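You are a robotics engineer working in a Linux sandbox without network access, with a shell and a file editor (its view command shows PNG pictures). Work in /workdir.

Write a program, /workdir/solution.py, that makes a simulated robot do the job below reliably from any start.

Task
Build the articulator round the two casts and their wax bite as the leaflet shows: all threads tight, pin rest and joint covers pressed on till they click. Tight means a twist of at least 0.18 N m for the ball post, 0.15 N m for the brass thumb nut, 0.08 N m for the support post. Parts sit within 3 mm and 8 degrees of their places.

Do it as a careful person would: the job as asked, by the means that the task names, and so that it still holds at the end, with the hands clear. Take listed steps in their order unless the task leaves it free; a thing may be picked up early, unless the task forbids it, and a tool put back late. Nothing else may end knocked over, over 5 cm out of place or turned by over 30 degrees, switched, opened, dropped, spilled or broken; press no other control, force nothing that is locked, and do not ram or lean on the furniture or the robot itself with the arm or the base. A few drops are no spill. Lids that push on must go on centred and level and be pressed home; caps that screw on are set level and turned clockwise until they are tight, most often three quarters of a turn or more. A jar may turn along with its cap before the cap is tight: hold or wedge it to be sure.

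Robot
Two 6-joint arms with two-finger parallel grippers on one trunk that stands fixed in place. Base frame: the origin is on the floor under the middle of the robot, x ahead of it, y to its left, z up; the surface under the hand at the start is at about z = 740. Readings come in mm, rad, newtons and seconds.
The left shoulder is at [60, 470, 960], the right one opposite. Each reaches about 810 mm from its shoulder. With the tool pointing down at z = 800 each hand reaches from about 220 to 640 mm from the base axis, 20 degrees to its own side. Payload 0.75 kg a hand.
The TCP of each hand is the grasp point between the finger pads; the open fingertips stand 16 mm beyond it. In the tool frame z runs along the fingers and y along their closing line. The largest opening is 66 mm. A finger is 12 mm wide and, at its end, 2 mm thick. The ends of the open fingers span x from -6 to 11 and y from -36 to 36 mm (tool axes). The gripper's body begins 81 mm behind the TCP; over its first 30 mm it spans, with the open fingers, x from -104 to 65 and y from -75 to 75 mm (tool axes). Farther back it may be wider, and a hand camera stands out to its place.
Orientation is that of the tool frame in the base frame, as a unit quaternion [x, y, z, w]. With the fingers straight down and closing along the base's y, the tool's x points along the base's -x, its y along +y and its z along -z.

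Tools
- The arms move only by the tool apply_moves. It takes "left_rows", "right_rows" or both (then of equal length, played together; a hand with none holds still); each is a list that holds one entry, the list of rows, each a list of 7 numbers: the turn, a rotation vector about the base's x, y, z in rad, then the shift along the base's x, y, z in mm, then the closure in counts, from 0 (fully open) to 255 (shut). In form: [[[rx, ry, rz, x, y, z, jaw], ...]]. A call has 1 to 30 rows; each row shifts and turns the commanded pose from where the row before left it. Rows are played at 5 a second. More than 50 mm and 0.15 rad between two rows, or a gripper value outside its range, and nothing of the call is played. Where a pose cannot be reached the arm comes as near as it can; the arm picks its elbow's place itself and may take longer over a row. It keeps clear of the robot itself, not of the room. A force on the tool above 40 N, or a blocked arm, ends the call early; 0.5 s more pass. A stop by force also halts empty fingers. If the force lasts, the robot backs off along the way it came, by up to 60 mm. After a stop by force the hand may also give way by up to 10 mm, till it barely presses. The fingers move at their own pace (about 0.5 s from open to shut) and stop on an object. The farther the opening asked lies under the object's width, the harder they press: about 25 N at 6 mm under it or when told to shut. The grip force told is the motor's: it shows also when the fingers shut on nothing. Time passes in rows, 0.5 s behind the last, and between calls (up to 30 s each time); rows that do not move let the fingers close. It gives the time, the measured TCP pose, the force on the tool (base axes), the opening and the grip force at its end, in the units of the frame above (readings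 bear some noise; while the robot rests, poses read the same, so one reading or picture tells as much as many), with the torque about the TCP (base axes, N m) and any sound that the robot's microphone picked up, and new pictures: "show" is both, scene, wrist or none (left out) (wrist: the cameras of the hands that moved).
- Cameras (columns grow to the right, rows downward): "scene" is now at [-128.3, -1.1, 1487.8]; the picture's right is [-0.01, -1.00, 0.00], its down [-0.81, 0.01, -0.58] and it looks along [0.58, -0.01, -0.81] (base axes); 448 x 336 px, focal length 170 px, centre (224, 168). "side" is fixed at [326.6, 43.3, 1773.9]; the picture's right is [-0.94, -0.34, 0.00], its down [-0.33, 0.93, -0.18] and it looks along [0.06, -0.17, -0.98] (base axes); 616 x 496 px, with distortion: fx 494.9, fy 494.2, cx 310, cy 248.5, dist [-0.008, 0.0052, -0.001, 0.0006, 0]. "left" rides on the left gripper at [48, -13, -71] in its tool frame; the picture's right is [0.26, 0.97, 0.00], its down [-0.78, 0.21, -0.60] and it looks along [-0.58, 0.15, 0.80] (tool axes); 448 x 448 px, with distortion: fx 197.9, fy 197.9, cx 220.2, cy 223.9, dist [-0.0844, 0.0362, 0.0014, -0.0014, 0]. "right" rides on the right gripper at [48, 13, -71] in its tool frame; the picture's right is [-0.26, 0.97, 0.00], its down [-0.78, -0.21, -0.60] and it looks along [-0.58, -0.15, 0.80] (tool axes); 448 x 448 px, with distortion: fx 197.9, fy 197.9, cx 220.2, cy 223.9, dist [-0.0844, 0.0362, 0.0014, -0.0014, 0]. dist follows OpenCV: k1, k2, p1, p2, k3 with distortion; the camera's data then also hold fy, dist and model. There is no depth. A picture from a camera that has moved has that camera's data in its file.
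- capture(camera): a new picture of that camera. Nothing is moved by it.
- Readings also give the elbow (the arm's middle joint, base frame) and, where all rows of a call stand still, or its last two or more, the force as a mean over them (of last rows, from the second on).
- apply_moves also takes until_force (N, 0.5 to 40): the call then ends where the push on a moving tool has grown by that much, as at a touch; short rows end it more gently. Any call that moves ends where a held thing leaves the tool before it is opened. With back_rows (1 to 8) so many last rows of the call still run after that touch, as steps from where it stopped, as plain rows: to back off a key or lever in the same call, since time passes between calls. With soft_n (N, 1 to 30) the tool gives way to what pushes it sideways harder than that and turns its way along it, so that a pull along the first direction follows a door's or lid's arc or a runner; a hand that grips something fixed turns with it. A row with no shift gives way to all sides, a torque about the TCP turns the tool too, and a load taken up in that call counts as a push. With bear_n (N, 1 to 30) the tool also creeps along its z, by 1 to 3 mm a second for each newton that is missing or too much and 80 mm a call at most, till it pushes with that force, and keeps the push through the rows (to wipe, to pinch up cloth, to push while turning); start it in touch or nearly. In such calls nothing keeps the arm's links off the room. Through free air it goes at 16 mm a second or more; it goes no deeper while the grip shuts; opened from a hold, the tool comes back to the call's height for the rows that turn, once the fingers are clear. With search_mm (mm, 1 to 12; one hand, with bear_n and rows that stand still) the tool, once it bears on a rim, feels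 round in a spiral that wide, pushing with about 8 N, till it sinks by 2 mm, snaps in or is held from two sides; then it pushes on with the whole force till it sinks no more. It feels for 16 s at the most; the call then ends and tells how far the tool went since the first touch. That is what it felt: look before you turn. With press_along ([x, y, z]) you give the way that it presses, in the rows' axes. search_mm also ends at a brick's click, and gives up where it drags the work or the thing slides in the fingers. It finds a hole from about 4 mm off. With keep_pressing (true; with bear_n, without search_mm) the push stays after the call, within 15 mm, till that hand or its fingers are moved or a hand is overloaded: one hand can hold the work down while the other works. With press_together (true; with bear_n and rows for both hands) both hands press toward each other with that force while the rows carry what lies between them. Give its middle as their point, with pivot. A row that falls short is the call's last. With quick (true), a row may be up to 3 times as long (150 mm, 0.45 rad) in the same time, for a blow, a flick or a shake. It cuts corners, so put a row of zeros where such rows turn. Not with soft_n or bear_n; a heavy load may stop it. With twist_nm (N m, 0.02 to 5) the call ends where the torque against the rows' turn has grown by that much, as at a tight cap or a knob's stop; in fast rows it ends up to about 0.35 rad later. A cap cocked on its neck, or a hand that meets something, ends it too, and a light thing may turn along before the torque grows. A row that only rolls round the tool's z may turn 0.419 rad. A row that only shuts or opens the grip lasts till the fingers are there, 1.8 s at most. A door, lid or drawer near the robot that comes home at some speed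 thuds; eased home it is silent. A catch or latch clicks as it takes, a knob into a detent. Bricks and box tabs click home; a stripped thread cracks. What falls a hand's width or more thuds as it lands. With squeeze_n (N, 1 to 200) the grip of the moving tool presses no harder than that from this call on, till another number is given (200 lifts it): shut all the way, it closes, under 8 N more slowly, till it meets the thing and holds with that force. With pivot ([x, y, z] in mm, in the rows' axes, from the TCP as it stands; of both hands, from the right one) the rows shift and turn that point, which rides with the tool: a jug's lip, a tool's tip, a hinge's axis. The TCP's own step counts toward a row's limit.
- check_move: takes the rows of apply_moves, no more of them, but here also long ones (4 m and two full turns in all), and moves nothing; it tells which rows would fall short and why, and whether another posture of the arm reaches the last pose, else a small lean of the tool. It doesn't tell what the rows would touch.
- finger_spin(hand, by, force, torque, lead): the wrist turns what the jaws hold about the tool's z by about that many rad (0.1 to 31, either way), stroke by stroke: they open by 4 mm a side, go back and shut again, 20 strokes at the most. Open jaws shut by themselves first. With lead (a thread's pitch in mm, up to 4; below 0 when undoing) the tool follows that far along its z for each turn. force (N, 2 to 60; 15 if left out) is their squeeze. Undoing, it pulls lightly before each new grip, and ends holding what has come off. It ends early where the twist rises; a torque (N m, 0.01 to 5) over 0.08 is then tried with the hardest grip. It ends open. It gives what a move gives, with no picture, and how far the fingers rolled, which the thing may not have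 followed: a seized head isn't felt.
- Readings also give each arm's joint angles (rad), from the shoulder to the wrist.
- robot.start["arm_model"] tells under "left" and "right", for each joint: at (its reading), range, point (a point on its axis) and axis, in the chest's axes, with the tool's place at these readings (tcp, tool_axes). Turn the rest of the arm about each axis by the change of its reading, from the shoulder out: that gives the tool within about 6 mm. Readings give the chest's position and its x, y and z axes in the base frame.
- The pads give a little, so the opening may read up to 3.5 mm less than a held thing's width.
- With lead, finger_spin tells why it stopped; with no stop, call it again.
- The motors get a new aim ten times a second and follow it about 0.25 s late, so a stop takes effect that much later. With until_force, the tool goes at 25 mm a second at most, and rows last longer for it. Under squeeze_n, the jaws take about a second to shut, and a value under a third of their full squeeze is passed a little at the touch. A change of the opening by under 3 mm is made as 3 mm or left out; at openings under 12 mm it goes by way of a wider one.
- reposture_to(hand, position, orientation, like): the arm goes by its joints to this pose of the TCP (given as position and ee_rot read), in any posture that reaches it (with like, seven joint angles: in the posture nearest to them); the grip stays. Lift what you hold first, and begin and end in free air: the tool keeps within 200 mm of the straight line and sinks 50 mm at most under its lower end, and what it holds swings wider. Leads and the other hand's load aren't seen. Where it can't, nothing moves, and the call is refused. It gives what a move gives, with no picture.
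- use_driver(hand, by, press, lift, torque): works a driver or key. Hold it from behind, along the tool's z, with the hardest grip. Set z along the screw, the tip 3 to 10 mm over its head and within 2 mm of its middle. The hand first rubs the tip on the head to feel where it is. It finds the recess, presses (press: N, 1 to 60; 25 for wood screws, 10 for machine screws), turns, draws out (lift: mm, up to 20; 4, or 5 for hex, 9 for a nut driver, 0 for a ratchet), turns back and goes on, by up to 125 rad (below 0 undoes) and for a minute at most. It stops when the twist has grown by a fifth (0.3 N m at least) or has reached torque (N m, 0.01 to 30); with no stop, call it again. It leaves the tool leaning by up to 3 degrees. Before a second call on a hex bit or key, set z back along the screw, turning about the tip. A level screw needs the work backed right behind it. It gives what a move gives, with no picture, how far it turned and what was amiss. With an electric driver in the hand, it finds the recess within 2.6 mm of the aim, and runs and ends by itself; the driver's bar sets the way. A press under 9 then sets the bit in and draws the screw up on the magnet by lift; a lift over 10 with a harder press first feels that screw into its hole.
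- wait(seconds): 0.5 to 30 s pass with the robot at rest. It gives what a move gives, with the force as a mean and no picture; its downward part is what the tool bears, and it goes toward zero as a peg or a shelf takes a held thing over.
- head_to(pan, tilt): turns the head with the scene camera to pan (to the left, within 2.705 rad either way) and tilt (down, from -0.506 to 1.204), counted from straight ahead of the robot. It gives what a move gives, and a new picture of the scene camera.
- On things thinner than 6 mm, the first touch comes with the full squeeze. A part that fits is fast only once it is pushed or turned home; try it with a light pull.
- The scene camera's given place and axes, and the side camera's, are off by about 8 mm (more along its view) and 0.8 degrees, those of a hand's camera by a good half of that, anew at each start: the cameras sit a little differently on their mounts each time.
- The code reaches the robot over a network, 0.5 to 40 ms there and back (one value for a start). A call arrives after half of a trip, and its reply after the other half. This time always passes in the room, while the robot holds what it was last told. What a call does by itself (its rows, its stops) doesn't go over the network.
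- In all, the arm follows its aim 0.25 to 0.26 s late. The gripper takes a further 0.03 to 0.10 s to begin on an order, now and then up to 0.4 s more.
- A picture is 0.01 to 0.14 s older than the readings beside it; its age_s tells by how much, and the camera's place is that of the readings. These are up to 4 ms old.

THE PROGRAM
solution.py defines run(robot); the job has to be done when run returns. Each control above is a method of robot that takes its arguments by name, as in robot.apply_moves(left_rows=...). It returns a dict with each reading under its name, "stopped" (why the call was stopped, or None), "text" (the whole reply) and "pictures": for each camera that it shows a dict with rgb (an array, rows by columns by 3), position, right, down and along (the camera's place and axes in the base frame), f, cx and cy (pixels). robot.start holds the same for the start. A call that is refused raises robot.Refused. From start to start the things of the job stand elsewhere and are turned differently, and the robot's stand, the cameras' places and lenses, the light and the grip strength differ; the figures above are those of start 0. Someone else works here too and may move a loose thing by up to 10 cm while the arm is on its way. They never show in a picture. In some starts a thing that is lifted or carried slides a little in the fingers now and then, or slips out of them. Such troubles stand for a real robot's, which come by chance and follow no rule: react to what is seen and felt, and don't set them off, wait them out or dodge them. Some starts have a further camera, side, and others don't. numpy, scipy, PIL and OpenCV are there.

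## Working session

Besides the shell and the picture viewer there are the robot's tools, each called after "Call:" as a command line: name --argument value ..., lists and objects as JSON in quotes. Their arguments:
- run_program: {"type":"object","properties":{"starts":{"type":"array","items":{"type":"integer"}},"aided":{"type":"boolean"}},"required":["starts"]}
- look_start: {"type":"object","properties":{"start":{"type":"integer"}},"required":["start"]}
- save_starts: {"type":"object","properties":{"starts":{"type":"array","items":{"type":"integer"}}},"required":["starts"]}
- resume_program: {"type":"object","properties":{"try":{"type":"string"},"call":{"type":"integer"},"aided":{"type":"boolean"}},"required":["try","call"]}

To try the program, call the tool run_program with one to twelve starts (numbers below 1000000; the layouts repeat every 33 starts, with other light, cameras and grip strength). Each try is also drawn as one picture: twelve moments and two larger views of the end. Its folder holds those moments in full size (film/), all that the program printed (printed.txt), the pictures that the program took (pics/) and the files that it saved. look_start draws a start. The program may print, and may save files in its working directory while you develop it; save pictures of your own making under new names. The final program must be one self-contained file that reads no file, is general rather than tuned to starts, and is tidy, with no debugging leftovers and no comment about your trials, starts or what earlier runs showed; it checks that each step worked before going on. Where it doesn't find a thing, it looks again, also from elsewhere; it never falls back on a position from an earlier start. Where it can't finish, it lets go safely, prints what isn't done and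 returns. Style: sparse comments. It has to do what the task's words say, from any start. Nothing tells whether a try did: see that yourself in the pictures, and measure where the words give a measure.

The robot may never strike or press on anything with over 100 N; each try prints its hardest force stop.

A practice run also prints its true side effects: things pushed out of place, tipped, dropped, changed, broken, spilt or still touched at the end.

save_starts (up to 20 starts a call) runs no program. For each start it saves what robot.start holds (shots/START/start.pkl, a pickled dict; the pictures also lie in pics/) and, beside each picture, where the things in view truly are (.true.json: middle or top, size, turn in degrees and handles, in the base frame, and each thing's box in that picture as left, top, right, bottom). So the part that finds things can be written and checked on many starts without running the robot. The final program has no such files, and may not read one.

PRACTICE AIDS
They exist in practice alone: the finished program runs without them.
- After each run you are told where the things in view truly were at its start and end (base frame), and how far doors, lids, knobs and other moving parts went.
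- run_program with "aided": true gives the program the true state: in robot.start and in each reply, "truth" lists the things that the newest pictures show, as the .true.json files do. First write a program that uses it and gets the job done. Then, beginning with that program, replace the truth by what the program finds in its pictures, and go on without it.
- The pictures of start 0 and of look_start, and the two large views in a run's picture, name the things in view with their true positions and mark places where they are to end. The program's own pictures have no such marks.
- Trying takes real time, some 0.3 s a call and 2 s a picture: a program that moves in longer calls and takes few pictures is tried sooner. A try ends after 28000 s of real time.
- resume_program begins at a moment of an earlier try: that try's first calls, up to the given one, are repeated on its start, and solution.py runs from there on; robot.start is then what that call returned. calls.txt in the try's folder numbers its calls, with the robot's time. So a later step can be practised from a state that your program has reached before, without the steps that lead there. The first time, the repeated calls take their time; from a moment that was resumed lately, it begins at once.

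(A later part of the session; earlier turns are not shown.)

```bash
cd /workdir; cat src/a_geometry.py src/b_solids.py src/c_parts.py src/d_picture.py
```

```text
"""Builds the dental articulator with two soft arms, guided by edge models fitted to the wrist pictures.

Lengths are in mm, angles in rad, poses are 4 x 4 matrices. A part's frame has its origin under
its middle, z up and y toward the articulator's back.
"""
import cv2
import numpy as np
from scipy.ndimage import map_coordinates
from scipy.spatial.transform import Rotation

DEG = np.pi / 180
X, Y, Z = np.eye(3)


def rot(vector):
    return cv2.Rodrigues(np.asarray(vector, float))[0]


def rotvec(R):
    return Rotation.from_matrix(R).as_rotvec()


def pose(R=None, p=None):
    T = np.eye(4)
    if R is not None:
        T[:3, :3] = R
    if p is not None:
        T[:3, 3] = p
    return T


def shift(x=0.0, y=0.0, z=0.0):
    return pose(p=(x, y, z))


def turn(axis, angle):
    return pose(rot(axis * angle))


def inv(T):
    return pose(T[:3, :3].T, -T[:3, :3].T @ T[:3, 3])


def carry(T, points):
    return np.asarray(points, float) @ T[:3, :3].T + T[:3, 3]


def between(A, B):
    """Shift and turn, in the outer axes, that take pose A to pose B."""
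    return np.r_[B[:3, 3] - A[:3, 3], rotvec(B[:3, :3] @ A[:3, :3].T)]


def moved(T, step):
    return pose(rot(step[3:]) @ T[:3, :3], T[:3, 3] + step[:3])


def yaw_of(T):
    return np.arctan2(T[1, 0] - T[0, 1], T[0, 0] + T[1, 1])


def tilt_of(T):
    return np.arccos(np.clip(abs(T[2, 2]), 0, 1))


def wrap(angle, period=2 * np.pi):
    return (angle + period / 2) % period - period / 2


def unit(v):
    return v / (np.linalg.norm(v, axis=-1, keepdims=True) + 1e-12)


def skew(v):
    return np.array([[0, -v[2], v[1]], [v[2], 0, -v[0]], [-v[1], v[0], 0]])


# ---------------------------------------------------------------- arm kinematics

SHOULDER = {'left': np.array([60., 470, 960]), 'right': np.array([60., -470, 960])}
UPPER_LINK, FOREARM, HAND = np.array([59.55, 0, 300]), 300.0, 199.8
JOINT_MIN = np.array([-3.0, -1.75, 0.33, -3.0, 0.15, -3.0])
JOINT_MAX = np.array([3.0, 1.19, 3.0, 3.0, 2.15, 3.0])


def chain(side, q):
    """Tool pose at joint angles q, and its Jacobian."""
    R, p, points, axes = np.eye(3), SHOULDER[side], [], []
    links = (0 * X, UPPER_LINK, FOREARM * X, 0 * X, 0 * X, HAND * X)
    for axis, angle, link in zip((Z, Y, Y, X, Y, X), q - [0, 0, np.pi / 2, 0, 0, 0], links):
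        points.append(p)
        axes.append(R @ axis)
        R = R @ rot(axis * angle)
        p = p + R @ link
    axes = np.array(axes)
    return pose(R @ rot(Y * np.pi / 2), p), np.vstack([np.cross(axes, p - np.array(points)).T, axes.T])


def joints_for(side, T):
    """Elbow-up joint angles for tool pose T, or None where the arm is too short."""
    w = T[:3, 3] - T[:3, 2] * HAND - SHOULDER[side]
    upper, crank = np.linalg.norm(UPPER_LINK), np.arctan2(UPPER_LINK[0], UPPER_LINK[2])
    cos = (w @ w - upper ** 2 - FOREARM ** 2) / (2 * upper * FOREARM)
    if abs(cos) > 1:
        return None
    bend, pan = np.arccos(cos), np.arctan2(w[1], w[0])
    lift = np.arctan2(np.hypot(*w[:2]), w[2]) - np.arctan2(FOREARM * np.sin(bend), upper + FOREARM * cos)
    M = (rot(Z * pan) @ rot(Y * (lift + bend - np.pi / 2))).T @ T[:3, :3] @ rot(-Y * np.pi / 2)
    return np.array([pan, lift - crank, bend + crank, np.arctan2(M[1, 0], -M[2, 0]),
                     np.arccos(np.clip(M[0, 0], -1, 1)), np.arctan2(M[0, 1], M[0, 2])])


# ---------------------------------------------------------------- part models

class Solid:
    """Convex solid between two level outlines with matching, counter-clockwise corners."""

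    def __init__(self, colour, low, z0, z1, high=None, edges='tsb'):
        low = np.asarray(low, float)
        high = low if high is None else np.asarray(high, float)
        n = len(low)
        a, b = np.c_[low, np.full(n, z0)], np.c_[high, np.full(n, z1)]
        a2, b2 = np.roll(a, -1, 0), np.roll(b, -1, 0)
        side = unit(np.cross(a2 - a + b2 - b, b - a + b2 - a2))
        before, up = np.roll(side, 1, 0), np.tile(Z, (n, 1))
        self.colour = colour
        self.corners = np.vstack([a, b])
        self.normals = np.vstack([side, Z, -Z])
        self.offsets = (self.corners @ self.normals.T).max(0)
        self.centre = (self.corners.min(0) + self.corners.max(0)) / 2
        self.radius = np.linalg.norm(self.corners - self.centre, axis=1).max()
        groups = {'t': (b, b2, side, up), 's': (a, b, side, before), 'b': (a, a2, side, -up)}
        self.edges = np.concatenate([np.zeros((0, 4, 3))] + [np.stack(groups[k], 1) for k in edges])


class Shape:
    def __init__(self, *pieces):
        self.solids = [s for piece in pieces for s in (piece if isinstance(piece, list) else [piece])]
        self.edges = np.concatenate([s.edges for s in self.solids])
        self.corners = np.vstack([s.corners for s in self.solids])
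        self.low, self.high = self.corners.min(0), self.corners.max(0)
        self.height = self.high[2]


def circle(r, x=0.0, y=0.0, n=None):
    n = n or (20 if r < 7 else 32 if r < 18 else 48)
    a = np.arange(n) * 2 * np.pi / n
    return np.c_[np.cos(a), np.sin(a)] * r * (1 + 3.3 / n ** 2) + (x, y)


def rectangle(w, d, x=0.0, y=0.0):
    return np.array([(1, -1), (1, 1), (-1, 1), (-1, -1)]) * (w / 2, d / 2) + (x, y)


def mirrored(half):
    half = np.asarray(half, float)
    return np.vstack([half, (half * (-1, 1))[half[:, 0] > 1e-6][::-1]])


def turned(colour, profile, x=0.0, y=0.0, edges='tsb'):
    """Solids of revolution for a profile of (radius, z) points."""
    n = len(circle(max(r for r, _ in profile)))
    return [Solid(colour, circle(r0, x, y, n), z0, z1, circle(r1, x, y, n), edges)
            for (r0, z0), (r1, z1) in zip(profile, profile[1:]) if z1 > z0]


def hole(r, z, x=0.0, y=0.0):
    return Solid('hole', circle(r, x, y), z - 0.1, z + 0.05, edges='t')


def key(colour, z, w=25.0, d=12.5, rise=3.0, top=5.0, bevel=2.0):
    return [Solid(colour, rectangle(w, d), z, z + rise),
            Solid(colour, rectangle(w, d), z + rise, z + top, rectangle(w - 2 * bevel, d - 2 * bevel))]


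def arch(colour, inner, outer, z0, z1, back=19.5, edges='tsb', a=23.0, b=38.0, end=1.5):
    """A band along the dental arch, between two offsets from its middle line."""
    t = np.linspace(-end, end, 19)
    middle = np.c_[a * np.sin(t), back + b * np.cos(end) - b * np.cos(t)]
    out = unit(np.c_[b * np.sin(t), -a * np.cos(t)])
    near, far = middle + inner * out, middle + outer * out
    return [Solid(colour, [near[i], far[i], far[i + 1], near[i + 1]], z0, z1, edges=edges) for i in range(18)]


# Log colour relative to the bench top, and its spread.
PALETTE = {
    'table': ((0, 0, 0), (0.25, 0.03, 0.04)),
    'blue': ((-0.9, -0.85, 0.6), (0.35, 0.15, 0.1)),
    'sky': ((0, -0.27, 0.26), (0.25, 0.05, 0.05)),
    'green': ((-0.65, -1.0, -0.45), (0.3, 0.15, 0.1)),
    'red': ((-0.75, 1.3, 0.15), (0.3, 0.2, 0.1)),
    'orange': ((-0.3, 0.6, -0.6), (0.3, 0.1, 0.15)),
    'pink': ((-0.35, 0.7, 0.38), (0.3, 0.15, 0.08)),
    'yellow': ((-0.25, 0.08, -0.55), (0.3, 0.04, 0.12)),
    'brass': ((-0.7, 0.28, -1.1), (0.45, 0.08, 0.25)),
    'white': ((0.2, -0.05, 0.13), (0.25, 0.02, 0.02)),
    'black': ((-1.3, -0.04, 0.12), (0.3, 0.06, 0.08)),
    'hole': ((-1.5, -0.1, 0.1), (0.45, 0.3, 0.4)),
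    'gap': ((-0.8, -0.4, 0.3), (0.6, 0.5, 0.4)),
    'steel': ((-0.1, -0.04, 0.08), (0.45, 0.1, 0.12)),
    'grey': ((-0.4, -0.13, 0.2), (0.3, 0.03, 0.04)),
    'hand': ((-1.4, -0.04, 0.12), (0.4, 0.06, 0.08)),
}
COLOUR_INDEX = {name: i for i, name in enumerate(PALETTE)}
COLOURS, COLOUR_SPREADS = np.array(list(PALETTE.values())).transpose(1, 0, 2)


def finger(sign):
    """One finger with a small margin, in the tool frame of shut jaws."""
    def section(x0, x1, y0, y1):
        return rectangle(x1 - x0, y1 - y0, (x0 + x1) / 2, sign * (y0 + y1) / 2)

    return Shape(Solid('hand', section(-21, 20, 4.3, 25), -36, 16.7, section(-1.8, 9.3, -0.5, 3), ''),
                 Solid('hand', section(-26.5, 28, 5.5, 36), -48, -36, section(-21, 22, 4.3, 36), ''),
                 Solid('hand', section(-28, 28, 5.5, 37), -81, -48, section(-26.5, 28, 5.5, 36), ''))


FINGERS = {sign: finger(sign) for sign in (-1, 1)}
PALM = Shape(Solid('hand', rectangle(62, 150, -4), -111, -81, edges=''),
             Solid('hand', rectangle(74, 46, -67), -130, -81, edges=''),
             Solid('hand', rectangle(60, 76), -230, -111, edges=''))


# ---------------------------------------------------------------- pictures and their edges

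def log_colour(rgb):
    """Log brightness, red over green and blue over green."""
    L = np.log(np.maximum(rgb, 0) + 8.0)
    return np.stack([np.log(np.maximum(rgb, 0).mean(-1) + 8.0), L[..., 0] - L[..., 1], L[..., 2] - L[..., 1]], -1)


class Picture:
    def __init__(self, data):
        self.rgb = np.asarray(data['rgb'], np.float32)
        self.focal = np.array([data['f'], data.get('fy', data['f'])], float)
        self.centre = np.array([data['cx'], data['cy']], float)
        self.dist = np.array(data.get('dist', np.zeros(5)), float)
        self.size = np.array(self.rgb.shape[1::-1])
        self.told = pose(np.array([data['right'], data['down'], data['along']]).T, data['position'])

    def project(self, points):
        depth = np.maximum(points[..., 2], 1e-3)
        x, y = np.clip(points[..., 0] / depth, -2.5, 2.5), np.clip(points[..., 1] / depth, -2.5, 2.5)
        k1, k2, p1, p2, k3 = self.dist
        r = x * x + y * y
        bent = np.stack([x * k + 2 * p1 * x * y + p2 * (r + 2 * x * x),
                         y * k + p1 * (r + 2 * y * y) + 2 * p2 * x * y], -1)
        return np.where(points[..., 2:] > 5, bent * self.focal + self.centre, -1e3)

    def rays(self, pixels):
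        flat = ((np.asarray(pixels, float) - self.centre) / self.focal).reshape(-1, 1, 2)
        if not len(flat):
            return np.zeros((0, 3))
        xy = cv2.undistortPointsIter(flat, np.eye(3), self.dist, None, None, (3, 15, 1e-8))[:, 0]
        return np.c_[xy, np.ones(len(xy))]

    def inside(self, pixels, margin=4):
        return ((pixels > margin) & (pixels < self.size - 1 - margin)).all(-1)

    def sample(self, pixels, image=None):
        image = self.rgb if image is None else image
        at = [pixels[..., 1], pixels[..., 0]]
        if image.ndim == 2:
            return map_coordinates(image, at, order=1, mode='nearest')
        return np.stack([map_coordinates(image[..., c], at, order=1, mode='nearest') for c in range(3)], -1)

    def profiles(self, pixels, normals, steps):
        """Colours along each normal, averaged a little along the edge."""
        line = pixels[:, None] + normals[:, None] * steps[None, :, None]
        along = normals[:, None, ::-1] * (1, -1)
        return sum(self.sample(line + k * along) for k in (-1, 0, 1)) / 3


def cast(scene, rays):
    """For rays from the camera through (shape, pose in the camera) pairs: depth, colour, normal, owner."""
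    n = len(rays)
    depth, colour = np.full(n, np.inf), np.full(n, COLOUR_INDEX['table'])
    normal, owner = np.zeros((n, 3)), np.full(n, -1)
    length = np.linalg.norm(rays, axis=1)
    for number, (shape, T) in enumerate(scene):
        eye, local = inv(T)[:3, 3], rays @ T[:3, :3]

        def passing(chosen, centre, radius):
            to = centre - eye
            ahead = np.maximum(local[chosen] @ to / length[chosen], 0)
            return chosen[to @ to - ahead ** 2 < radius ** 2]

        near = passing(np.arange(n), (shape.low + shape.high) / 2, np.linalg.norm(shape.high - shape.low) / 2)
        for solid in shape.solids if len(near) else ():
            i = passing(near, solid.centre, solid.radius)
            if not len(i):
                continue
            slope = local[i] @ solid.normals.T
            slope[slope == 0] = 1e-12
            t = (solid.offsets - solid.normals @ eye) / slope
            entries = np.where(slope < 0, t, -np.inf)
            enter, leave = entries.max(1), np.where(slope > 0, t, np.inf).min(1)
            hit = (enter < leave) & (enter > 0) & (enter < depth[i])
            i = i[hit]
            depth[i], colour[i], owner[i] = enter[hit], COLOUR_INDEX[solid.colour], number
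            normal[i] = solid.normals[entries[hit].argmax(1)] @ T[:3, :3].T
    return depth, colour, normal, owner


def edge_points(picture, shape, T, spacing=3.0):
    """Points along the outlines and creases of a shape: edge number and the share along that edge."""
    a, b, n1, n2 = shape.edges.transpose(1, 0, 2)
    eye = inv(T)[:3, 3] - a
    front1, front2 = (n1 * eye).sum(1) > 0, (n2 * eye).sum(1) > 0
    drawn = np.flatnonzero((front1 != front2) | (front1 & ((n1 * n2).sum(1) < 0.8)))
    ends = [carry(T, p[drawn]) for p in (a, b)]
    ends = [p[:, :2] / np.maximum(p[:, 2:], 15) * picture.focal for p in ends]
    lengths = np.minimum(np.linalg.norm(ends[1] - ends[0], axis=1), 500)
    total = np.cumsum(lengths)
    if not len(total):
        return drawn, total
    at = np.arange(spacing / 2, total[-1], spacing)
    k = np.searchsorted(total, at)
    return drawn[k], 1 - (total[k] - at) / lengths[k]


class Edges:
    """The visible edge points of the chosen members of a scene, with the colours on both sides."""

    def __init__(self, picture, scene, chosen):
        parts = []
        for number in chosen:
            shape, T = scene[number]
            edge, share = edge_points(picture, shape, T)
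            a, b, n1, n2 = shape.edges[edge].transpose(1, 0, 2)
            local = a + (b - a) * share[:, None]
            parts.append((np.full(len(edge), number), edge, share, local, carry(T, local),
                          unit(b - a) @ T[:3, :3].T, (n1 + n2) @ T[:3, :3].T))
        self.picture = picture
        self.owner, self.edge, self.share, self.local, self.point, self.tangent, outward = map(
            np.concatenate, zip(*parts))
        self.pixel = picture.project(self.point)
        along = unit(picture.project(self.point + 0.01 * self.tangent) - self.pixel)
        self.normal = along[:, ::-1] * (1, -1)
        outward = picture.project(self.point + 0.01 * outward) - self.pixel
        self.normal *= np.where((outward * self.normal).sum(1) < 0, -1, 1)[:, None]
        self.keep(picture.inside(self.pixel))
        self.keep(cast(scene, self.point / self.point[:, 2:])[0] > self.point[:, 2] - 0.4)
        probes = self.pixel[None] + np.array([-2.2, -0.4, 0.4, 2.2])[:, None, None] * self.normal
        depth, colour, normal, _ = (v.reshape(4, len(self.owner), *v.shape[1:])
                                    for v in cast(scene, picture.rays(probes)))
        self.inner, self.outer = colour[1], colour[2]
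        clean = (colour[0] == colour[1]) & (colour[2] == colour[3]) & (colour != COLOUR_INDEX['hand']).all(0)
        bend = (normal[:-1] * normal[1:]).sum(-1)
        step = np.abs(np.minimum(depth[1], 1e4) - np.minimum(depth[2], 1e4)) > 5
        crease = ((bend[1] < 0.8) | step) & (bend[0] > 0.8) & (bend[2] > 0.8)
        self.keep(clean & ((self.inner != self.outer) | crease))

    def keep(self, chosen):
        for name, value in vars(self).items():
            if isinstance(value, np.ndarray):
                setattr(self, name, value[chosen])

    def responses(self, reach):
        """How well a step at each half pixel along the normal matches the colours expected there."""
        steps = np.arange(-reach - 4, reach + 4.01, 0.5)
        profile = self.picture.profiles(self.pixel, self.normal, steps)
        L = log_colour(profile)
        change = (L[:, 3:-13] + L[:, 5:-11] - L[:, 11:-5] - L[:, 13:-3]) / 2
        expected = COLOURS[self.inner] - COLOURS[self.outer]
        weights = expected / (COLOUR_SPREADS[self.inner] ** 2 + COLOUR_SPREADS[self.outer] ** 2)
        contrast = (weights * expected).sum(1)
        self.known = contrast > 4
        match = (change * weights[:, None]).sum(-1) / np.maximum(contrast, 1e-6)[:, None]
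        shade = np.abs(L[:, 6:-10, 0] - L[:, 10:-6, 0]) / 0.2
        return profile, steps, np.where(self.known[:, None], match, shade)

    def measure(self, reach):
        """Finds each edge within its reach in pixels: sets `found` and `seen`, the plane through it."""
        reach = np.broadcast_to(reach, self.owner.shape)
        profile, steps, response = self.responses(int(np.ceil(reach.max(initial=1))) + 1)
        offsets = steps[8:-8]
        peak = np.zeros(response.shape, bool)
        peak[:, 1:-1] = (response[:, 1:-1] >= response[:, :-2]) & (response[:, 1:-1] > response[:, 2:])
        away = np.abs(offsets) / (reach[:, None] + 0.5)
        score = np.where(peak & (away <= 1) & (response > 0.3), np.minimum(response, 1) * (1 - 0.6 * away ** 2), 0)
        best, rows = score.argmax(1), np.arange(len(score))
        self.found = score[rows, best] > 0
        self.strength = np.minimum(response[rows, best], 1)
        self.offset = refine_steps(profile, steps, best + 8, self.known)
        self.seen = self.picture.rays(self.pixel + self.normal * self.offset[:, None])
        plane = np.cross(self.seen, self.tangent)
        plane /= np.linalg.norm(plane[:, :2], axis=1, keepdims=True) + 1e-9
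        self.plane = plane * np.sign((plane[:, :2] * self.normal).sum(1))[:, None] * self.picture.focal[0]


def refine_steps(profile, steps, index, by_hue):
    """Sub-pixel place of a colour step, blind to shading on either side where the hues differ."""
    rows = np.arange(len(profile))
    inner, outer = profile[rows, index - 4], profile[rows, index + 4]
    shading = 0.15 * by_hue[:, None, None]
    spread = 9 * np.eye(3) + shading ** 2 * (inner[:, :, None] * inner[:, None] + outer[:, :, None] * outer[:, None])
    weights = np.linalg.solve(spread, (outer - inner)[:, :, None])
    rise = np.maximum(np.diff((profile @ weights)[..., 0], axis=1), 0)
    middles, place = (steps[1:] + steps[:-1]) / 2, steps[index]
    for _ in range(4):
        w = rise * np.exp(-0.5 * ((middles - place[:, None]) / 1.3) ** 2) + 1e-12
        place = (w * middles).sum(1) / w.sum(1)
    return np.clip(place, steps[index] - 1.5, steps[index] + 1.5)
```

```bash
cd /workdir; cat dev.py vu.py shapes_dev.py t1.py ba.py logr.py ex_common.py solution.py
```

```text
import glob,pickle
from vu import load,shots,crop,sheet
for _f in sorted(glob.glob('/workdir/src/[a-d]_*.py')): exec(compile(open(_f).read(),_f,'exec'))
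np.set_printoptions(precision=2,suppress=True,linewidth=200)
def read_T(o,h): return pose(Rotation.from_quat(o[h+'_ee_rot']).as_matrix(),o[h+'_position'])
def overlay(pic,E,s=2,box=(0,0,448,448),g=.8):
    a=crop(pic.rgb.astype(np.uint8),*box,s,g,0)
    for i in range(len(E.owner)):
        p=(E.pixel[i]-box[:2]+.5)*s;ok=E.found[i] and abs(E.offset[i])<1
        col=((0,255,0) if E.known[i] else (255,255,0)) if ok else ((0,0,255) if E.found[i] else (255,0,255))
        cv2.circle(a,tuple((p*16).astype(int)),16 if s>=2 else 8,col,-1,cv2.LINE_AA,4)
    return a[::-1,::-1].copy()
import numpy as np, cv2, pickle
def load(run):
    import glob
    return pickle.load(open(glob.glob(f'/workdir/runs/{run:03d}_*/log.pkl')[0],'rb'))
def shots(log):
    out=[];last=log[0][2]
    for n,kw,o in log[1:]:
        if 'left_position' in o:last=o
        if n=='capture':
            h=kw['camera'];out.append(dict(h=h,pic=o['pictures'][h],read=last,tag=o.get('tag'),truth=o.get('truth')))
    return out
def crop(rgb,x0,y0,x1,y1,s,gamma=1,grid=20):
    a=rgb[y0:y1,x0:x1,::-1].astype(np.float32)/255
    a=cv2.resize(a,None,fx=s,fy=s,interpolation=cv2.INTER_CUBIC).clip(0,1)**gamma
    a=(a*255).astype(np.uint8).copy()
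    if grid:
        for x in range(-(-x0//grid)*grid,x1,grid):
            X=int((x-x0+.5)*s);cv2.line(a,(X,0),(X,8),(0,255,255));cv2.putText(a,str(x),(X-10,20),0,.35,(0,255,255))
            for y in range(-(-y0//grid)*grid,y1,grid): cv2.circle(a,(X,int((y-y0+.5)*s)),1,(0,255,255),-1)
        for y in range(-(-y0//grid)*grid,y1,grid):
            Y=int((y-y0+.5)*s);cv2.line(a,(0,Y),(8,Y),(0,255,255));cv2.putText(a,str(y),(10,Y+4),0,.35,(0,255,255))
    return a
def sheet(ims,f,w=3):
    H=max(i.shape[0] for i in ims);W=max(i.shape[1] for i in ims)
    ims=[np.pad(i,((0,H-i.shape[0]),(0,W-i.shape[1]),(0,0))) for i in ims]
    while len(ims)%w:ims.append(ims[0]*0)
    cv2.imwrite(f,np.vstack([np.hstack(ims[i:i+w]) for i in range(0,len(ims),w)]))
VALS={};DELTA={}
def P(name,v):
    VALS[name]=v;return v+DELTA.get(name,0)
def make_shapes(only=None):
    S={}
    kp=lambda:dict(w=P('kw',25.),d=P('kd',12.5),rise=P('krise',3.),top=5.,bevel=P('kbev',2.))
    def dee():
        t=np.linspace(0,np.pi/2,15);y0=P('dy0',6.);fr=P('dfront',-26.);e=P('dexp',1.)
        return mirrored([*np.c_[P('da',29.)*np.sin(t)**e,y0+(fr-y0)*np.abs(np.cos(t))**e],(P('dx1',28.),P('dy1',19.)),(P('dx2',21.),fr+52)])
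    ap=lambda:dict(a=P('aa',23.),b=P('ab',38.),end=P('aend',1.5))
    def base():
        h=P('bh',12.);ry=P('rody',65.);rx=P('rodx',56.);by=P('bback',80.);bf=P('bfront',50.);ny=by-165;sw=P('bsw',35.)
        a=np.linspace(0,1.4,6);nr=P('bnr',13.);nx=P('bnx',11.)
        nose=np.c_[nx+nr*np.sin(a),ny+nr-nr*np.cos(a)];sy=P('study',-62.);r=P('rodr',4.);sr=P('studr',5.)
        return Shape(Solid('blue',rectangle(P('bw',144.),by-bf,0,(by+bf)/2),0,h),Solid('blue',mirrored([*nose,(sw,P('bky',-13.)),(sw,bf+5)]),0,h),
          key('steel',h,**kp()),turned('steel',[(sr,h),(sr,P('studz',19.)),(P('studr2',3.5),P('studz2',21.))],0,sy),
          *[turned('steel',[(r,h),(r,P('rodz',105.)),(P('rodr2',2.),108)],s*rx,ry) for s in (-1,1)])
    def bar():
        return Shape(Solid('blue',rectangle(140,P('cw',24.)),0,12),*[hole(P('chr',5.),12,s*P('rodx',56.)) for s in (-1,1)])
    def arm():
        h=P('uh',12.);ry=P('ury',65.);by=P('uback',77.);bf=P('ufront',53.);ny=by-155;py=P('upy',-62.);rh=P('uringz',16.);bh=P('ubossz',22.)
        return Shape(Solid('blue',rectangle(140,by-bf,0,(by+bf)/2),0,h),Solid('blue',rectangle(P('usw',30.),bf+5-ny,0,(bf+5+ny)/2),0,h),
          Solid('gap',rectangle(P('usq',14.),P('usq2',14.)),h-.1,h+.05,edges='t'),turned('blue',[(P('ubr',11.),h),(P('ubr',11.),bh)],0,py),hole(P('ubhr',6.),bh,0,py),
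          turned('steel',[(P('ustr',3.),h),(P('ustr',3.),P('ustz',22.))],0,P('usty',65.)),
          *[turned('steel',[(P('urr',9.),h),(P('urr',9.),rh)],s*P('rodx',56.),ry)+[hole(P('urhr',6.5),rh,s*P('rodx',56.),ry)] for s in (-1,1)])
    def ball():
        t=np.linspace(-.9,1.45,7);r=P('ballr',6.)
        return Shape(turned('brass',[(P('bpr',12.7),0),(P('bpr',12.7),P('bpz',12.)),(P('bpr2',9.5),P('bpz',12.)),(P('bpr2',9.5),P('bpz2',23.))]),turned('steel',list(zip(r*np.cos(t),P('ballz',30.)+r*np.sin(t)))))
    def red():
        h=P('rh',10.);b=P('rb',12.);b2=P('rb2',12.);z=P('rbz',16.);z2=P('rbz2',19.);r=P('rsr',4.)
        return Shape(turned('red',[(28,0),(28,h)]),Solid('steel',rectangle(b,b2),h,z),Solid('steel',rectangle(b,b2),z,z2,rectangle(8,8)),turned('steel',[(r,z2),(r,30.5),(2.5,32)]))
    def wax():
        w=P('ww',7.5);k=dict(back=P('wback',19.5),**ap());wi=P('wwi',7.5)
        return Shape(arch('pink',-wi,-wi+2,0,11,**k),arch('pink',w-2,w,0,11,**k),arch('pink',-wi+1,w-1,4,7,edges='',**k))
    def support():
        r=P('sr',8.);r2=P('sr2',5.);z=P('sz3',32.);c=P('scr',6.)
        return Shape(turned('steel',[(r,0),(r,P('sz1',19.)),(r2,P('sz2',22.)),(r2,z)]),turned('black',[(c,z),(c,P('sz4',36.))]))
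    mk=dict(base=base,bar=bar,arm=arm,ball=ball,red=red,wax=wax,support=support,
      green=lambda:Shape(turned('green',[(28,0),(28,10)]),key('green',10,**kp())),
      plaster=lambda:Shape(Solid('white',dee(),0,17),key('white',17,**kp())),
      lower=lambda:Shape(Solid('yellow',dee(),0,P('lh',11.)),arch('yellow',-4,4.5,11,23.5,back=P('tback',22.),edges='',**ap())),
      upper=lambda:Shape(Solid('sky',dee(),P('uz',13.),24),key('sky',24,**kp()),arch('sky',-4,4.5,0,13,back=P('tback',22.),edges='',**ap())),
      rest=lambda:Shape(turned('orange',[(17,0),(17,16)])),
      nut=lambda:Shape(turned('brass',[(P('nr',14.),0),(P('nr',14.),P('nh',12.))]),hole(P('nhr',4.),P('nh',12.))),
      cover=lambda:Shape(turned('black',[(P('cr',12.),0),(P('cr',12.),P('ch',14.))])),
      pillar=lambda:Shape(turned('steel',[(10,0),(10,70)]),hole(P('phr',5.),70)),
      pin=lambda:Shape(turned('steel',[(2,0),(P('gr',4.),4),(P('gr',4.),P('gz',109.))]),turned('red',[(8,P('gz',109.)),(8,131)])),
      holder=lambda:Shape(Solid('grey',rectangle(P('hw',32.),P('hl',140.),0,P('hy',0.)),0,6),Solid('grey',rectangle(P('hw',32.),P('hbd',32.),0,P('hby',52.)),6,P('hbz',40.))))
    return {k:f() for k,f in mk.items() if only is None or k==only}
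from dev import *
exec(open('shapes_dev.py').read())
import fitfinger as ff, time
_,keys,XC=pickle.load(open('finger.pkl','rb'))
SH=make_shapes()
KIND={'articulator base':'base','pillar':'pillar','cross bar':'bar','green mounting plate':'green','plaster block':'plaster','lower cast':'lower','wax bite':'wax','upper cast':'upper','red mounting plate':'red','upper arm':'arm','guide pin':'pin','ball post':'ball','pin rest':'rest'}
def truth_bodies(truth):
    B=[]
    for t in truth:
        k=KIND[t['name']];s=SH[k];R=rot(Z*t['yaw']*DEG);c=(s.low+s.high)/2
        p=np.array(t['centre'])-R@c;p[2]=t['foot_top_z'][0];B.append([k,pose(R,p)])
    return B
def hand_scene(Xc,w):
    I=inv(Xc);return [(FINGERS[s],I@shift(y=s*w/2)) for s in (-1,1)]+[(PALM,I)]
def fitcam(pic,C,B,Xc,w,sched=(14,10,7,4,3,2,1.5)):
    C0=C.copy()
    for R in sched:
        scene=[(SH[k],inv(C)@T) for k,T in B]+hand_scene(Xc,w)
        E=Edges(pic,scene,range(len(B)));E.measure(R)
        E2=E.found&(E.known|(R<2.5));Pw=carry(C,E.point[E2]);pl=E.plane[E2]
        for it in range(4):
            Pc=carry(inv(C),Pw);r=(pl*Pc).sum(1)/Pc[:,2];g=(pl-r[:,None]*Z)/Pc[:,2:]@C[:3,:3].T
            J=-np.c_[g,np.cross(Pw-C[:3,3],g)];sc=max(R/3,.5);wt=1/(1+(r/sc)**2)**2/sc**2
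            pr=1/np.array([10,10,10,.06,.06,.06])**2
            C=moved(C,-np.linalg.solve(J.T@(J*wt[:,None])+np.diag(pr),J.T@(wt*r)+pr*between(C0,C)))
    return C,E
if __name__=='__main__':
    log=load(5);S=shots(log);B=truth_bodies(log[0][2]['truth']);ims=[];out=[]
    for i,sh in enumerate(S):
        h=sh['h'];pic=Picture(sh['pic']);Xc=ff.cam(h,XC[keys.index((1,h))]);T=read_T(sh['read'],h);t=time.time()
        C,E=fitcam(pic,T@Xc,B,Xc,sh['read'][h+'_gripper_width'])
        e=between(T,C@inv(Xc));k=E.known;out.append(C)
        print(i,h,T[:3,3].round(),e[:3].round(1),(e[3:]/DEG).round(1),k.sum(),(E.found&(abs(E.offset)<1))[k].mean().round(2),round(time.time()-t,2))
        ims.append(overlay(pic,E))
    pickle.dump(out,open('cams5.pkl','wb'))
    sheet([ims[i] for i in (10,19,32,42)],'v/a.png',2)
from t1 import *
import t1,sys
def bundle(views,B,Bsig,sched,sig_shape=1.5,fixed=(),show=True):
    # views: dict(pic,C,Xc,w,C0, bodies=list of idx)
    B0=[T.copy() for k,T in B]
    for R in sched:
        S=make_shapes();t1.SH.update(S);names=[n for n in VALS if n not in fixed];dS={}
        for j,n in enumerate(names):
            DELTA[n]=DELTA.get(n,0)+1e-3;S2=make_shapes();DELTA[n]-=1e-3
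            for k in S:
                d=(S2[k].edges[:,:2]-S[k].edges[:,:2])/1e-3
                if np.abs(d).max()>1e-6:dS.setdefault(k,[]).append((j,d))
        ns=len(names);n=ns+6*len(B)+6*len(views);H=np.zeros((n,n));b=np.zeros(n);allr=[];blocks=[]
        for vi,v in enumerate(views):
            C=v['C'];idx=v.get('bodies',range(len(B)));scene=[(S[B[i][0]],inv(C)@B[i][1]) for i in idx]+hand_scene(v['Xc'],v['w'])
            E=Edges(v['pic'],scene,range(len(idx)));E.measure(R);v['E']=E
            ok=E.found&(E.known|(R<3.5));Pc=E.point[ok];pl=E.plane[ok];ow=E.owner[ok];ed=E.edge[ok];shr=E.share[ok]
            r=(pl*Pc).sum(1)/Pc[:,2];g=(pl-r[:,None]*Z)/Pc[:,2:]@C[:3,:3].T;Pw=carry(C,Pc)
            J=np.zeros((len(r),n));o=ns+6*len(B)+6*vi;J[:,o:o+6]=-np.c_[g,np.cross(Pw-C[:3,3],g)]
            for m,i in enumerate(idx):
                s=ow==m
                if not s.any():continue
                k,T=B[i];J[s,ns+6*i:ns+6*i+6]=np.c_[g[s],np.cross(Pw[s]-T[:3,3],g[s])]
                for j,d in dS.get(k,[]):
                    dp=d[ed[s],0]*(1-shr[s,None])+d[ed[s],1]*shr[s,None];J[s,j]=((dp@T[:3,:3].T)*g[s]).sum(1)
            blocks.append((J,r,np.where(E.known[ok],1,.3)));allr.append(r[E.known[ok]])
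        J=np.vstack([x[0] for x in blocks]);r=np.concatenate([x[1] for x in blocks]);w0=np.concatenate([x[2] for x in blocks])
        from scipy.sparse import csr_matrix
        J=csr_matrix(J);del blocks
        sig=np.r_[[.05 if x in('aend','dexp') else sig_shape for x in names],np.concatenate(Bsig),np.tile([10,10,10,.1,.1,.1],len(views))]
        x0=np.r_[[DELTA.get(x,0) for x in names],np.concatenate([between(T0,T) for T0,(k,T) in zip(B0,B)]),np.concatenate([between(v['C0'],v['C']) for v in views])]
        d=np.zeros(n);sc=max(R/3,.4)
        for it in range(4):
            wt=w0/(1+((r+J@d)/sc)**2)**1.5/.5**2;H=(J.T@J.multiply(wt[:,None])).toarray()+np.diag(sig**-2.);d=-np.linalg.solve(H,J.T@(wt*r)+x0/sig**2)
        for j,x in enumerate(names):DELTA[x]=DELTA.get(x,0)+d[j]
        for i in range(len(B)):B[i][1]=moved(B[i][1],d[ns+6*i:ns+6*i+6])
        for vi,v in enumerate(views):o=ns+6*len(B)+6*vi;v['C']=moved(v['C'],d[o:o+6])
        a=np.abs(np.concatenate(allr));print(R,len(a),np.median(a).round(3),(a>1).mean().round(3),flush=True)
    sd=np.sqrt(np.diag(np.linalg.inv(H)))
    print('; '.join(f'{x} {VALS[x]+DELTA[x]:.2f}'+('' if sd[j]<.15 else f'({sd[j]:.1f})') for j,x in enumerate(names)))
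if __name__=='__main__':
    log=load(5);S=shots(log);B=truth_bodies(log[0][2]['truth']);cams=pickle.load(open('cams5.pkl','rb'));views=[]
    for i,sh in enumerate(S):
        if i in (1,2,3,4,5,23):continue
        h=sh['h'];Xc=ff.cam(h,XC[keys.index((1,h))]);T=read_T(sh['read'],h);C=cams[i]
        if h=='left':C=moved(T,np.r_[2,1,0,np.array([5,-.5,-5])*DEG])@Xc
        if i in (24,25,26):C=moved(T,np.r_[-1,1,2,np.array([-1,-3.3,1.2])*DEG])@Xc
        views.append(dict(pic=Picture(sh['pic']),C=C,C0=T@Xc,Xc=Xc,w=sh['read'][h+'_gripper_width'],i=i,h=h,T=T,read=sh['read']))
    def at(i,u,v,z):
        w=[x for x in views if x['i']==i][0];r=w['C'][:3,:3]@w['pic'].rays([447-u,447-v])[0];p=w['C'][:3,3];p=p+r*(z-p[2])/r[2];return pose(rot(-Z*np.pi/2),[p[0],p[1],740])
    Bs=[[.4,.4,.01,1e-4,1e-4,.008] if k!='pin' else [.7,.7,.5,.04,.04,.01] for k,T in B]
    B+=[['nut',at(21,229,268,746)],['cover',at(32,370,320,747)],['cover',at(27,267,175,747)],['support',at(12,252,146,774)],['holder',pose(rot(-Z*np.pi/2),[528,185,740])]]
    Bs+=[[5,5,.01,1e-4,1e-4,.01]]*4+[[.01,1,.01,1e-4,1e-4,.01]]
    DELTA.update(bh=-2,uh=-2)
    bundle(views,B,Bs,(8,6,5,4,3,3,2.5,2,2,1.5,1.5),sig_shape=2)
    for k,T in B:print(k,T[:3,3],yaw_of(T)/DEG)
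    for v in views:
        e=between(v['T'],v['C']@inv(v['Xc']));print(v['i'],v['h'][0],v['T'][:3,3].round(),e[:3].round(1),(e[3:]/DEG).round(1),end=' | ')
    pickle.dump((DELTA,B,[{k:x for k,x in v.items() if k not in('E',)} for v in views]),open('ba5.pkl','wb'))
    V={v['i']:v for v in views}
    sheet([overlay(V[i]['pic'],V[i]['E']) for i in (15,25,32,44)],'v/a.png',2)
import pickle, time as _time
class Logged:
    def __init__(s,robot):
        s._r=robot;s.start=robot.start;s.Refused=robot.Refused;s.log=[('start',{},robot.start)];s.tag=''
    def __getattr__(s,name):
        f=getattr(s._r,name)
        def call(**kw):
            o=f(**kw);o['tag']=s.tag;s.log.append((name,kw,o));return o
        return call
    def dump(s):
        pickle.dump(s.log,open('log.pkl','wb'))
np.set_printoptions(precision=2,suppress=True,linewidth=200)
class Arm:
    def __init__(s,robot,h):
        s.r=robot;s.h=h;s.T=read_T(robot.start,h);s.jaw=0;s.last=robot.start
    def go(s,p=None,R=None,jaw=None,step=45,hold=0,**kw):
        T=pose(s.T[:3,:3] if R is None else R,s.T[:3,3] if p is None else p)
        if ik(s.h,T) is None or ik(s.h,T)[2]<0.4: print('unreachable',p);return None
        if jaw is not None:s.jaw=jaw
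        d=diff(T,s.T)
        n=int(max(1,np.ceil(np.linalg.norm(d[:3])/step),np.ceil(np.linalg.norm(d[3:])/.14)))
        rows=[[float(x) for x in [*(d[3:]/n),*(d[:3]/n),s.jaw]]]*n+[[0,0,0,0,0,0,s.jaw]]*hold
        while rows:
            o=s.r.apply_moves(**{s.h+'_rows':[rows[:30]]},**kw);rows=rows[30:]
        s.T=T;s.last=o;o['cmd']=T
        if o['stopped']:print('STOP',o['stopped'])
        return o
import numpy as np, cv2, pickle
from scipy.spatial.transform import Rotation as Rot
def rot(v): return Rot.from_rotvec(v).as_matrix()
def rx(a): c,s=np.cos(a),np.sin(a); return np.array([[1,0,0],[0,c,-s],[0,s,c]])
def ry(a): c,s=np.cos(a),np.sin(a); return np.array([[c,0,s],[0,1,0],[-s,0,c]])
def rz(a): c,s=np.cos(a),np.sin(a); return np.array([[c,-s,0],[s,c,0],[0,0,1]])
def pose(R=None,p=None):
    T=np.eye(4)
    if R is not None:T[:3,:3]=R
    if p is not None:T[:3,3]=p
    return T
SH={'left':np.array([60,470,960.]),'right':np.array([60,-470,960.])}
SG={'left':np.array([-1,1,1,-1,1,-1.]),'right':np.ones(6)}
UP=np.array([59.55,0,300.]);FORE=300.;HAND=199.8
LO=np.array([-3.054,-1.815,.035,-3.054,-1.8326,-3.054]);HI=np.array([3.054,1.2217,3.1067,3.054,2.199,3.054])
def chain(h,q):
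    p=SH[h];R=rz(q[0]);pts=[p,p];ax=[np.array([0,0,1.]),R[:,1]]
    R=R@ry(q[1]);p=p+R@UP;pts.append(p);ax.append(R[:,1])
    R=R@ry(q[2]-np.pi/2);p=p+R[:,0]*FORE;pts.append(p);ax.append(R[:,0])
    R=R@rx(q[3]);pts.append(p);ax.append(R[:,1])
    R=R@ry(q[4]);pts.append(p);ax.append(R[:,0])
    R=R@rx(q[5]);p=p+R[:,0]*HAND
    return pose(R@ry(np.pi/2),p),np.array(pts),np.array(ax)
def fk(h,q): return chain(h,q)[0]
def jac(h,q):
    T,pts,ax=chain(h,q);return np.vstack([np.cross(ax,T[:3,3]-pts).T,ax.T])
def ik(h,T):
    w=T[:3,3]-T[:3,2]*HAND-SH[h];q0=np.arctan2(w[1],w[0]);r=np.hypot(w[0],w[1]);d=np.hypot(r,w[2]);L=np.linalg.norm(UP);a=np.arctan2(UP[0],UP[2])
    c=(d*d-L*L-FORE**2)/(2*L*FORE)
    if abs(c)>1:return None
    b=np.arccos(c);q1=np.arctan2(r,w[2])-np.arctan2(FORE*np.sin(b),L+FORE*np.cos(b))-a;q2=b+a
    M=(rz(q0)@ry(q1+q2-np.pi/2)).T@T[:3,:3]@ry(-np.pi/2)
    return np.array([q0,q1,q2,np.arctan2(M[1,0],-M[2,0]),np.arccos(np.clip(M[0,0],-1,1)),np.arctan2(M[0,1],M[0,2])])
def read_q(o,h): return np.array(o[h+'_joint angles'])[[0,1,3,4,5,6]]*SG[h]
def read_T(o,h): return pose(Rot.from_quat(o[h+'_ee_rot']).as_matrix(),o[h+'_position'])
def diff(A,B): return np.r_[A[:3,3]-B[:3,3],Rot.from_matrix(A[:3,:3]@B[:3,:3].T).as_rotvec()]
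def down(yaw=0.,pitch=0.): return rz(np.radians(yaw))@ry(-np.radians(pitch))@ry(np.pi)
import pickle, time as _time
class Logged:
    def __init__(s,robot):
        s._r=robot;s.start=robot.start;s.Refused=robot.Refused;s.log=[('start',{},robot.start)];s.tag=''
    def __getattr__(s,name):
        f=getattr(s._r,name)
        def call(**kw):
            o=f(**kw);o['tag']=s.tag;s.log.append((name,kw,o));return o
        return call
    def dump(s):
        pickle.dump(s.log,open('log.pkl','wb'))
np.set_printoptions(precision=2,suppress=True,linewidth=200)
class Arm:
    def __init__(s,robot,h):
        s.r=robot;s.h=h;s.T=read_T(robot.start,h);s.jaw=0;s.last=robot.start
    def go(s,p=None,R=None,jaw=None,step=45,hold=0,**kw):
        T=pose(s.T[:3,:3] if R is None else R,s.T[:3,3] if p is None else p)
        if ik(s.h,T) is None or ik(s.h,T)[2]<0.4: print('unreachable',p);return None
        if jaw is not None:s.jaw=jaw
        d=diff(T,s.T)
        n=int(max(1,np.ceil(np.linalg.norm(d[:3])/step),np.ceil(np.linalg.norm(d[3:])/.14)))
        rows=[[float(x) for x in [*(d[3:]/n),*(d[:3]/n),s.jaw]]]*n+[[0,0,0,0,0,0,s.jaw]]*hold
        while rows:
            o=s.r.apply_moves(**{s.h+'_rows':[rows[:30]]},**kw);rows=rows[30:]
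        s.T=T;s.last=o;o['cmd']=T
        if o['stopped']:print('STOP',o['stopped'])
        return o
def run(robot):
    robot=Logged(robot)
    try: main(robot)
    finally: robot.dump()
def main(robot):
    L=Arm(robot,'left');R=Arm(robot,'right')
    tr={}
    for t in robot.start['truth']: tr.setdefault(t['name'],[]).append(t)
    print(robot.check_move(right_rows=[[[0,0,0,0,0,0,0]]]))
    print(robot.check_move(right_rows=[[[0,0,0,600,0,0,0]]]))
    L.go([350,300,1000],down(0))
    o=robot.reposture_to(hand='right',position=[430,-200,950],orientation=[0,1,0,0]);print(o['text']);R.T=pose(down(0),[430,-200,950])
    robot.tag='deadband'
    for ax in range(3):
        for sgn in (1,-1,-1,1):
            for k in range(5):
                R.go(R.T[:3,3]+np.eye(3)[ax]*sgn*3)
    robot.tag='wait'
    for k in range(3): robot.wait(seconds=2)
    robot.tag='jaw'
    for j in (0,60,120,180,255,0):
        R.go(jaw=j,hold=4);robot.capture(camera='right')
    for name,p in [('green',[371,-423,790]),('casts',[470,-360,800]),('red',[600,-439,810]),('wax',[332,-277,790]),('pinrest',[350,-133,810]),('nut',[348,-532,790])]:
        robot.tag=name
        for yaw,pitch in ((0,0),(80,0),(-80,0)):
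            if R.go(p,down(yaw,pitch)): robot.capture(camera='right')
        R.go(R=down(0))
    robot.tag='post'
    R.go([500,-490,900]);R.go([680,-490,790],down(0,30));robot.capture(camera='right')
    R.go([680,-490,770],down(0,45));robot.capture(camera='right')
    R.go([600,-400,850],down(10,30))
    robot.tag='cover'
    R.go([640,-330,780],down(10,30));robot.capture(camera='right')
    R.go([600,-400,850],down(10,30))
    robot.tag='base'
    for p,yaw,pitch in [([450,-200,900],0,0),([450,-130,900],0,0),([450,-130,820],0,0),([490,-130,800],0,0),([490,-130,880],0,0),([530,-140,880],60,0),([480,-130,880],-60,0),([530,-130,900],30,20),([400,-130,850],0,20)]:
        if R.go(p,down(yaw,pitch)): robot.capture(camera='right')
    R.go([350,-350,1000],down(0))
    robot.tag='left'
    for p,yaw,pitch in [([400,60,900],0,0),([354,77,800],0,0),([354,77,800],-70,0),([450,60,810],0,0),([530,58,820],-30,20),([570,58,800],-30,30),([500,100,900],-30,20),([450,185,900],0,0),([476,185,845],0,0),([520,185,910],0,0),([450,260,860],-60,20)]:
        if L.go(p,down(yaw,pitch)): robot.capture(camera='left')
    L.go([350,300,1000],down(0))
```

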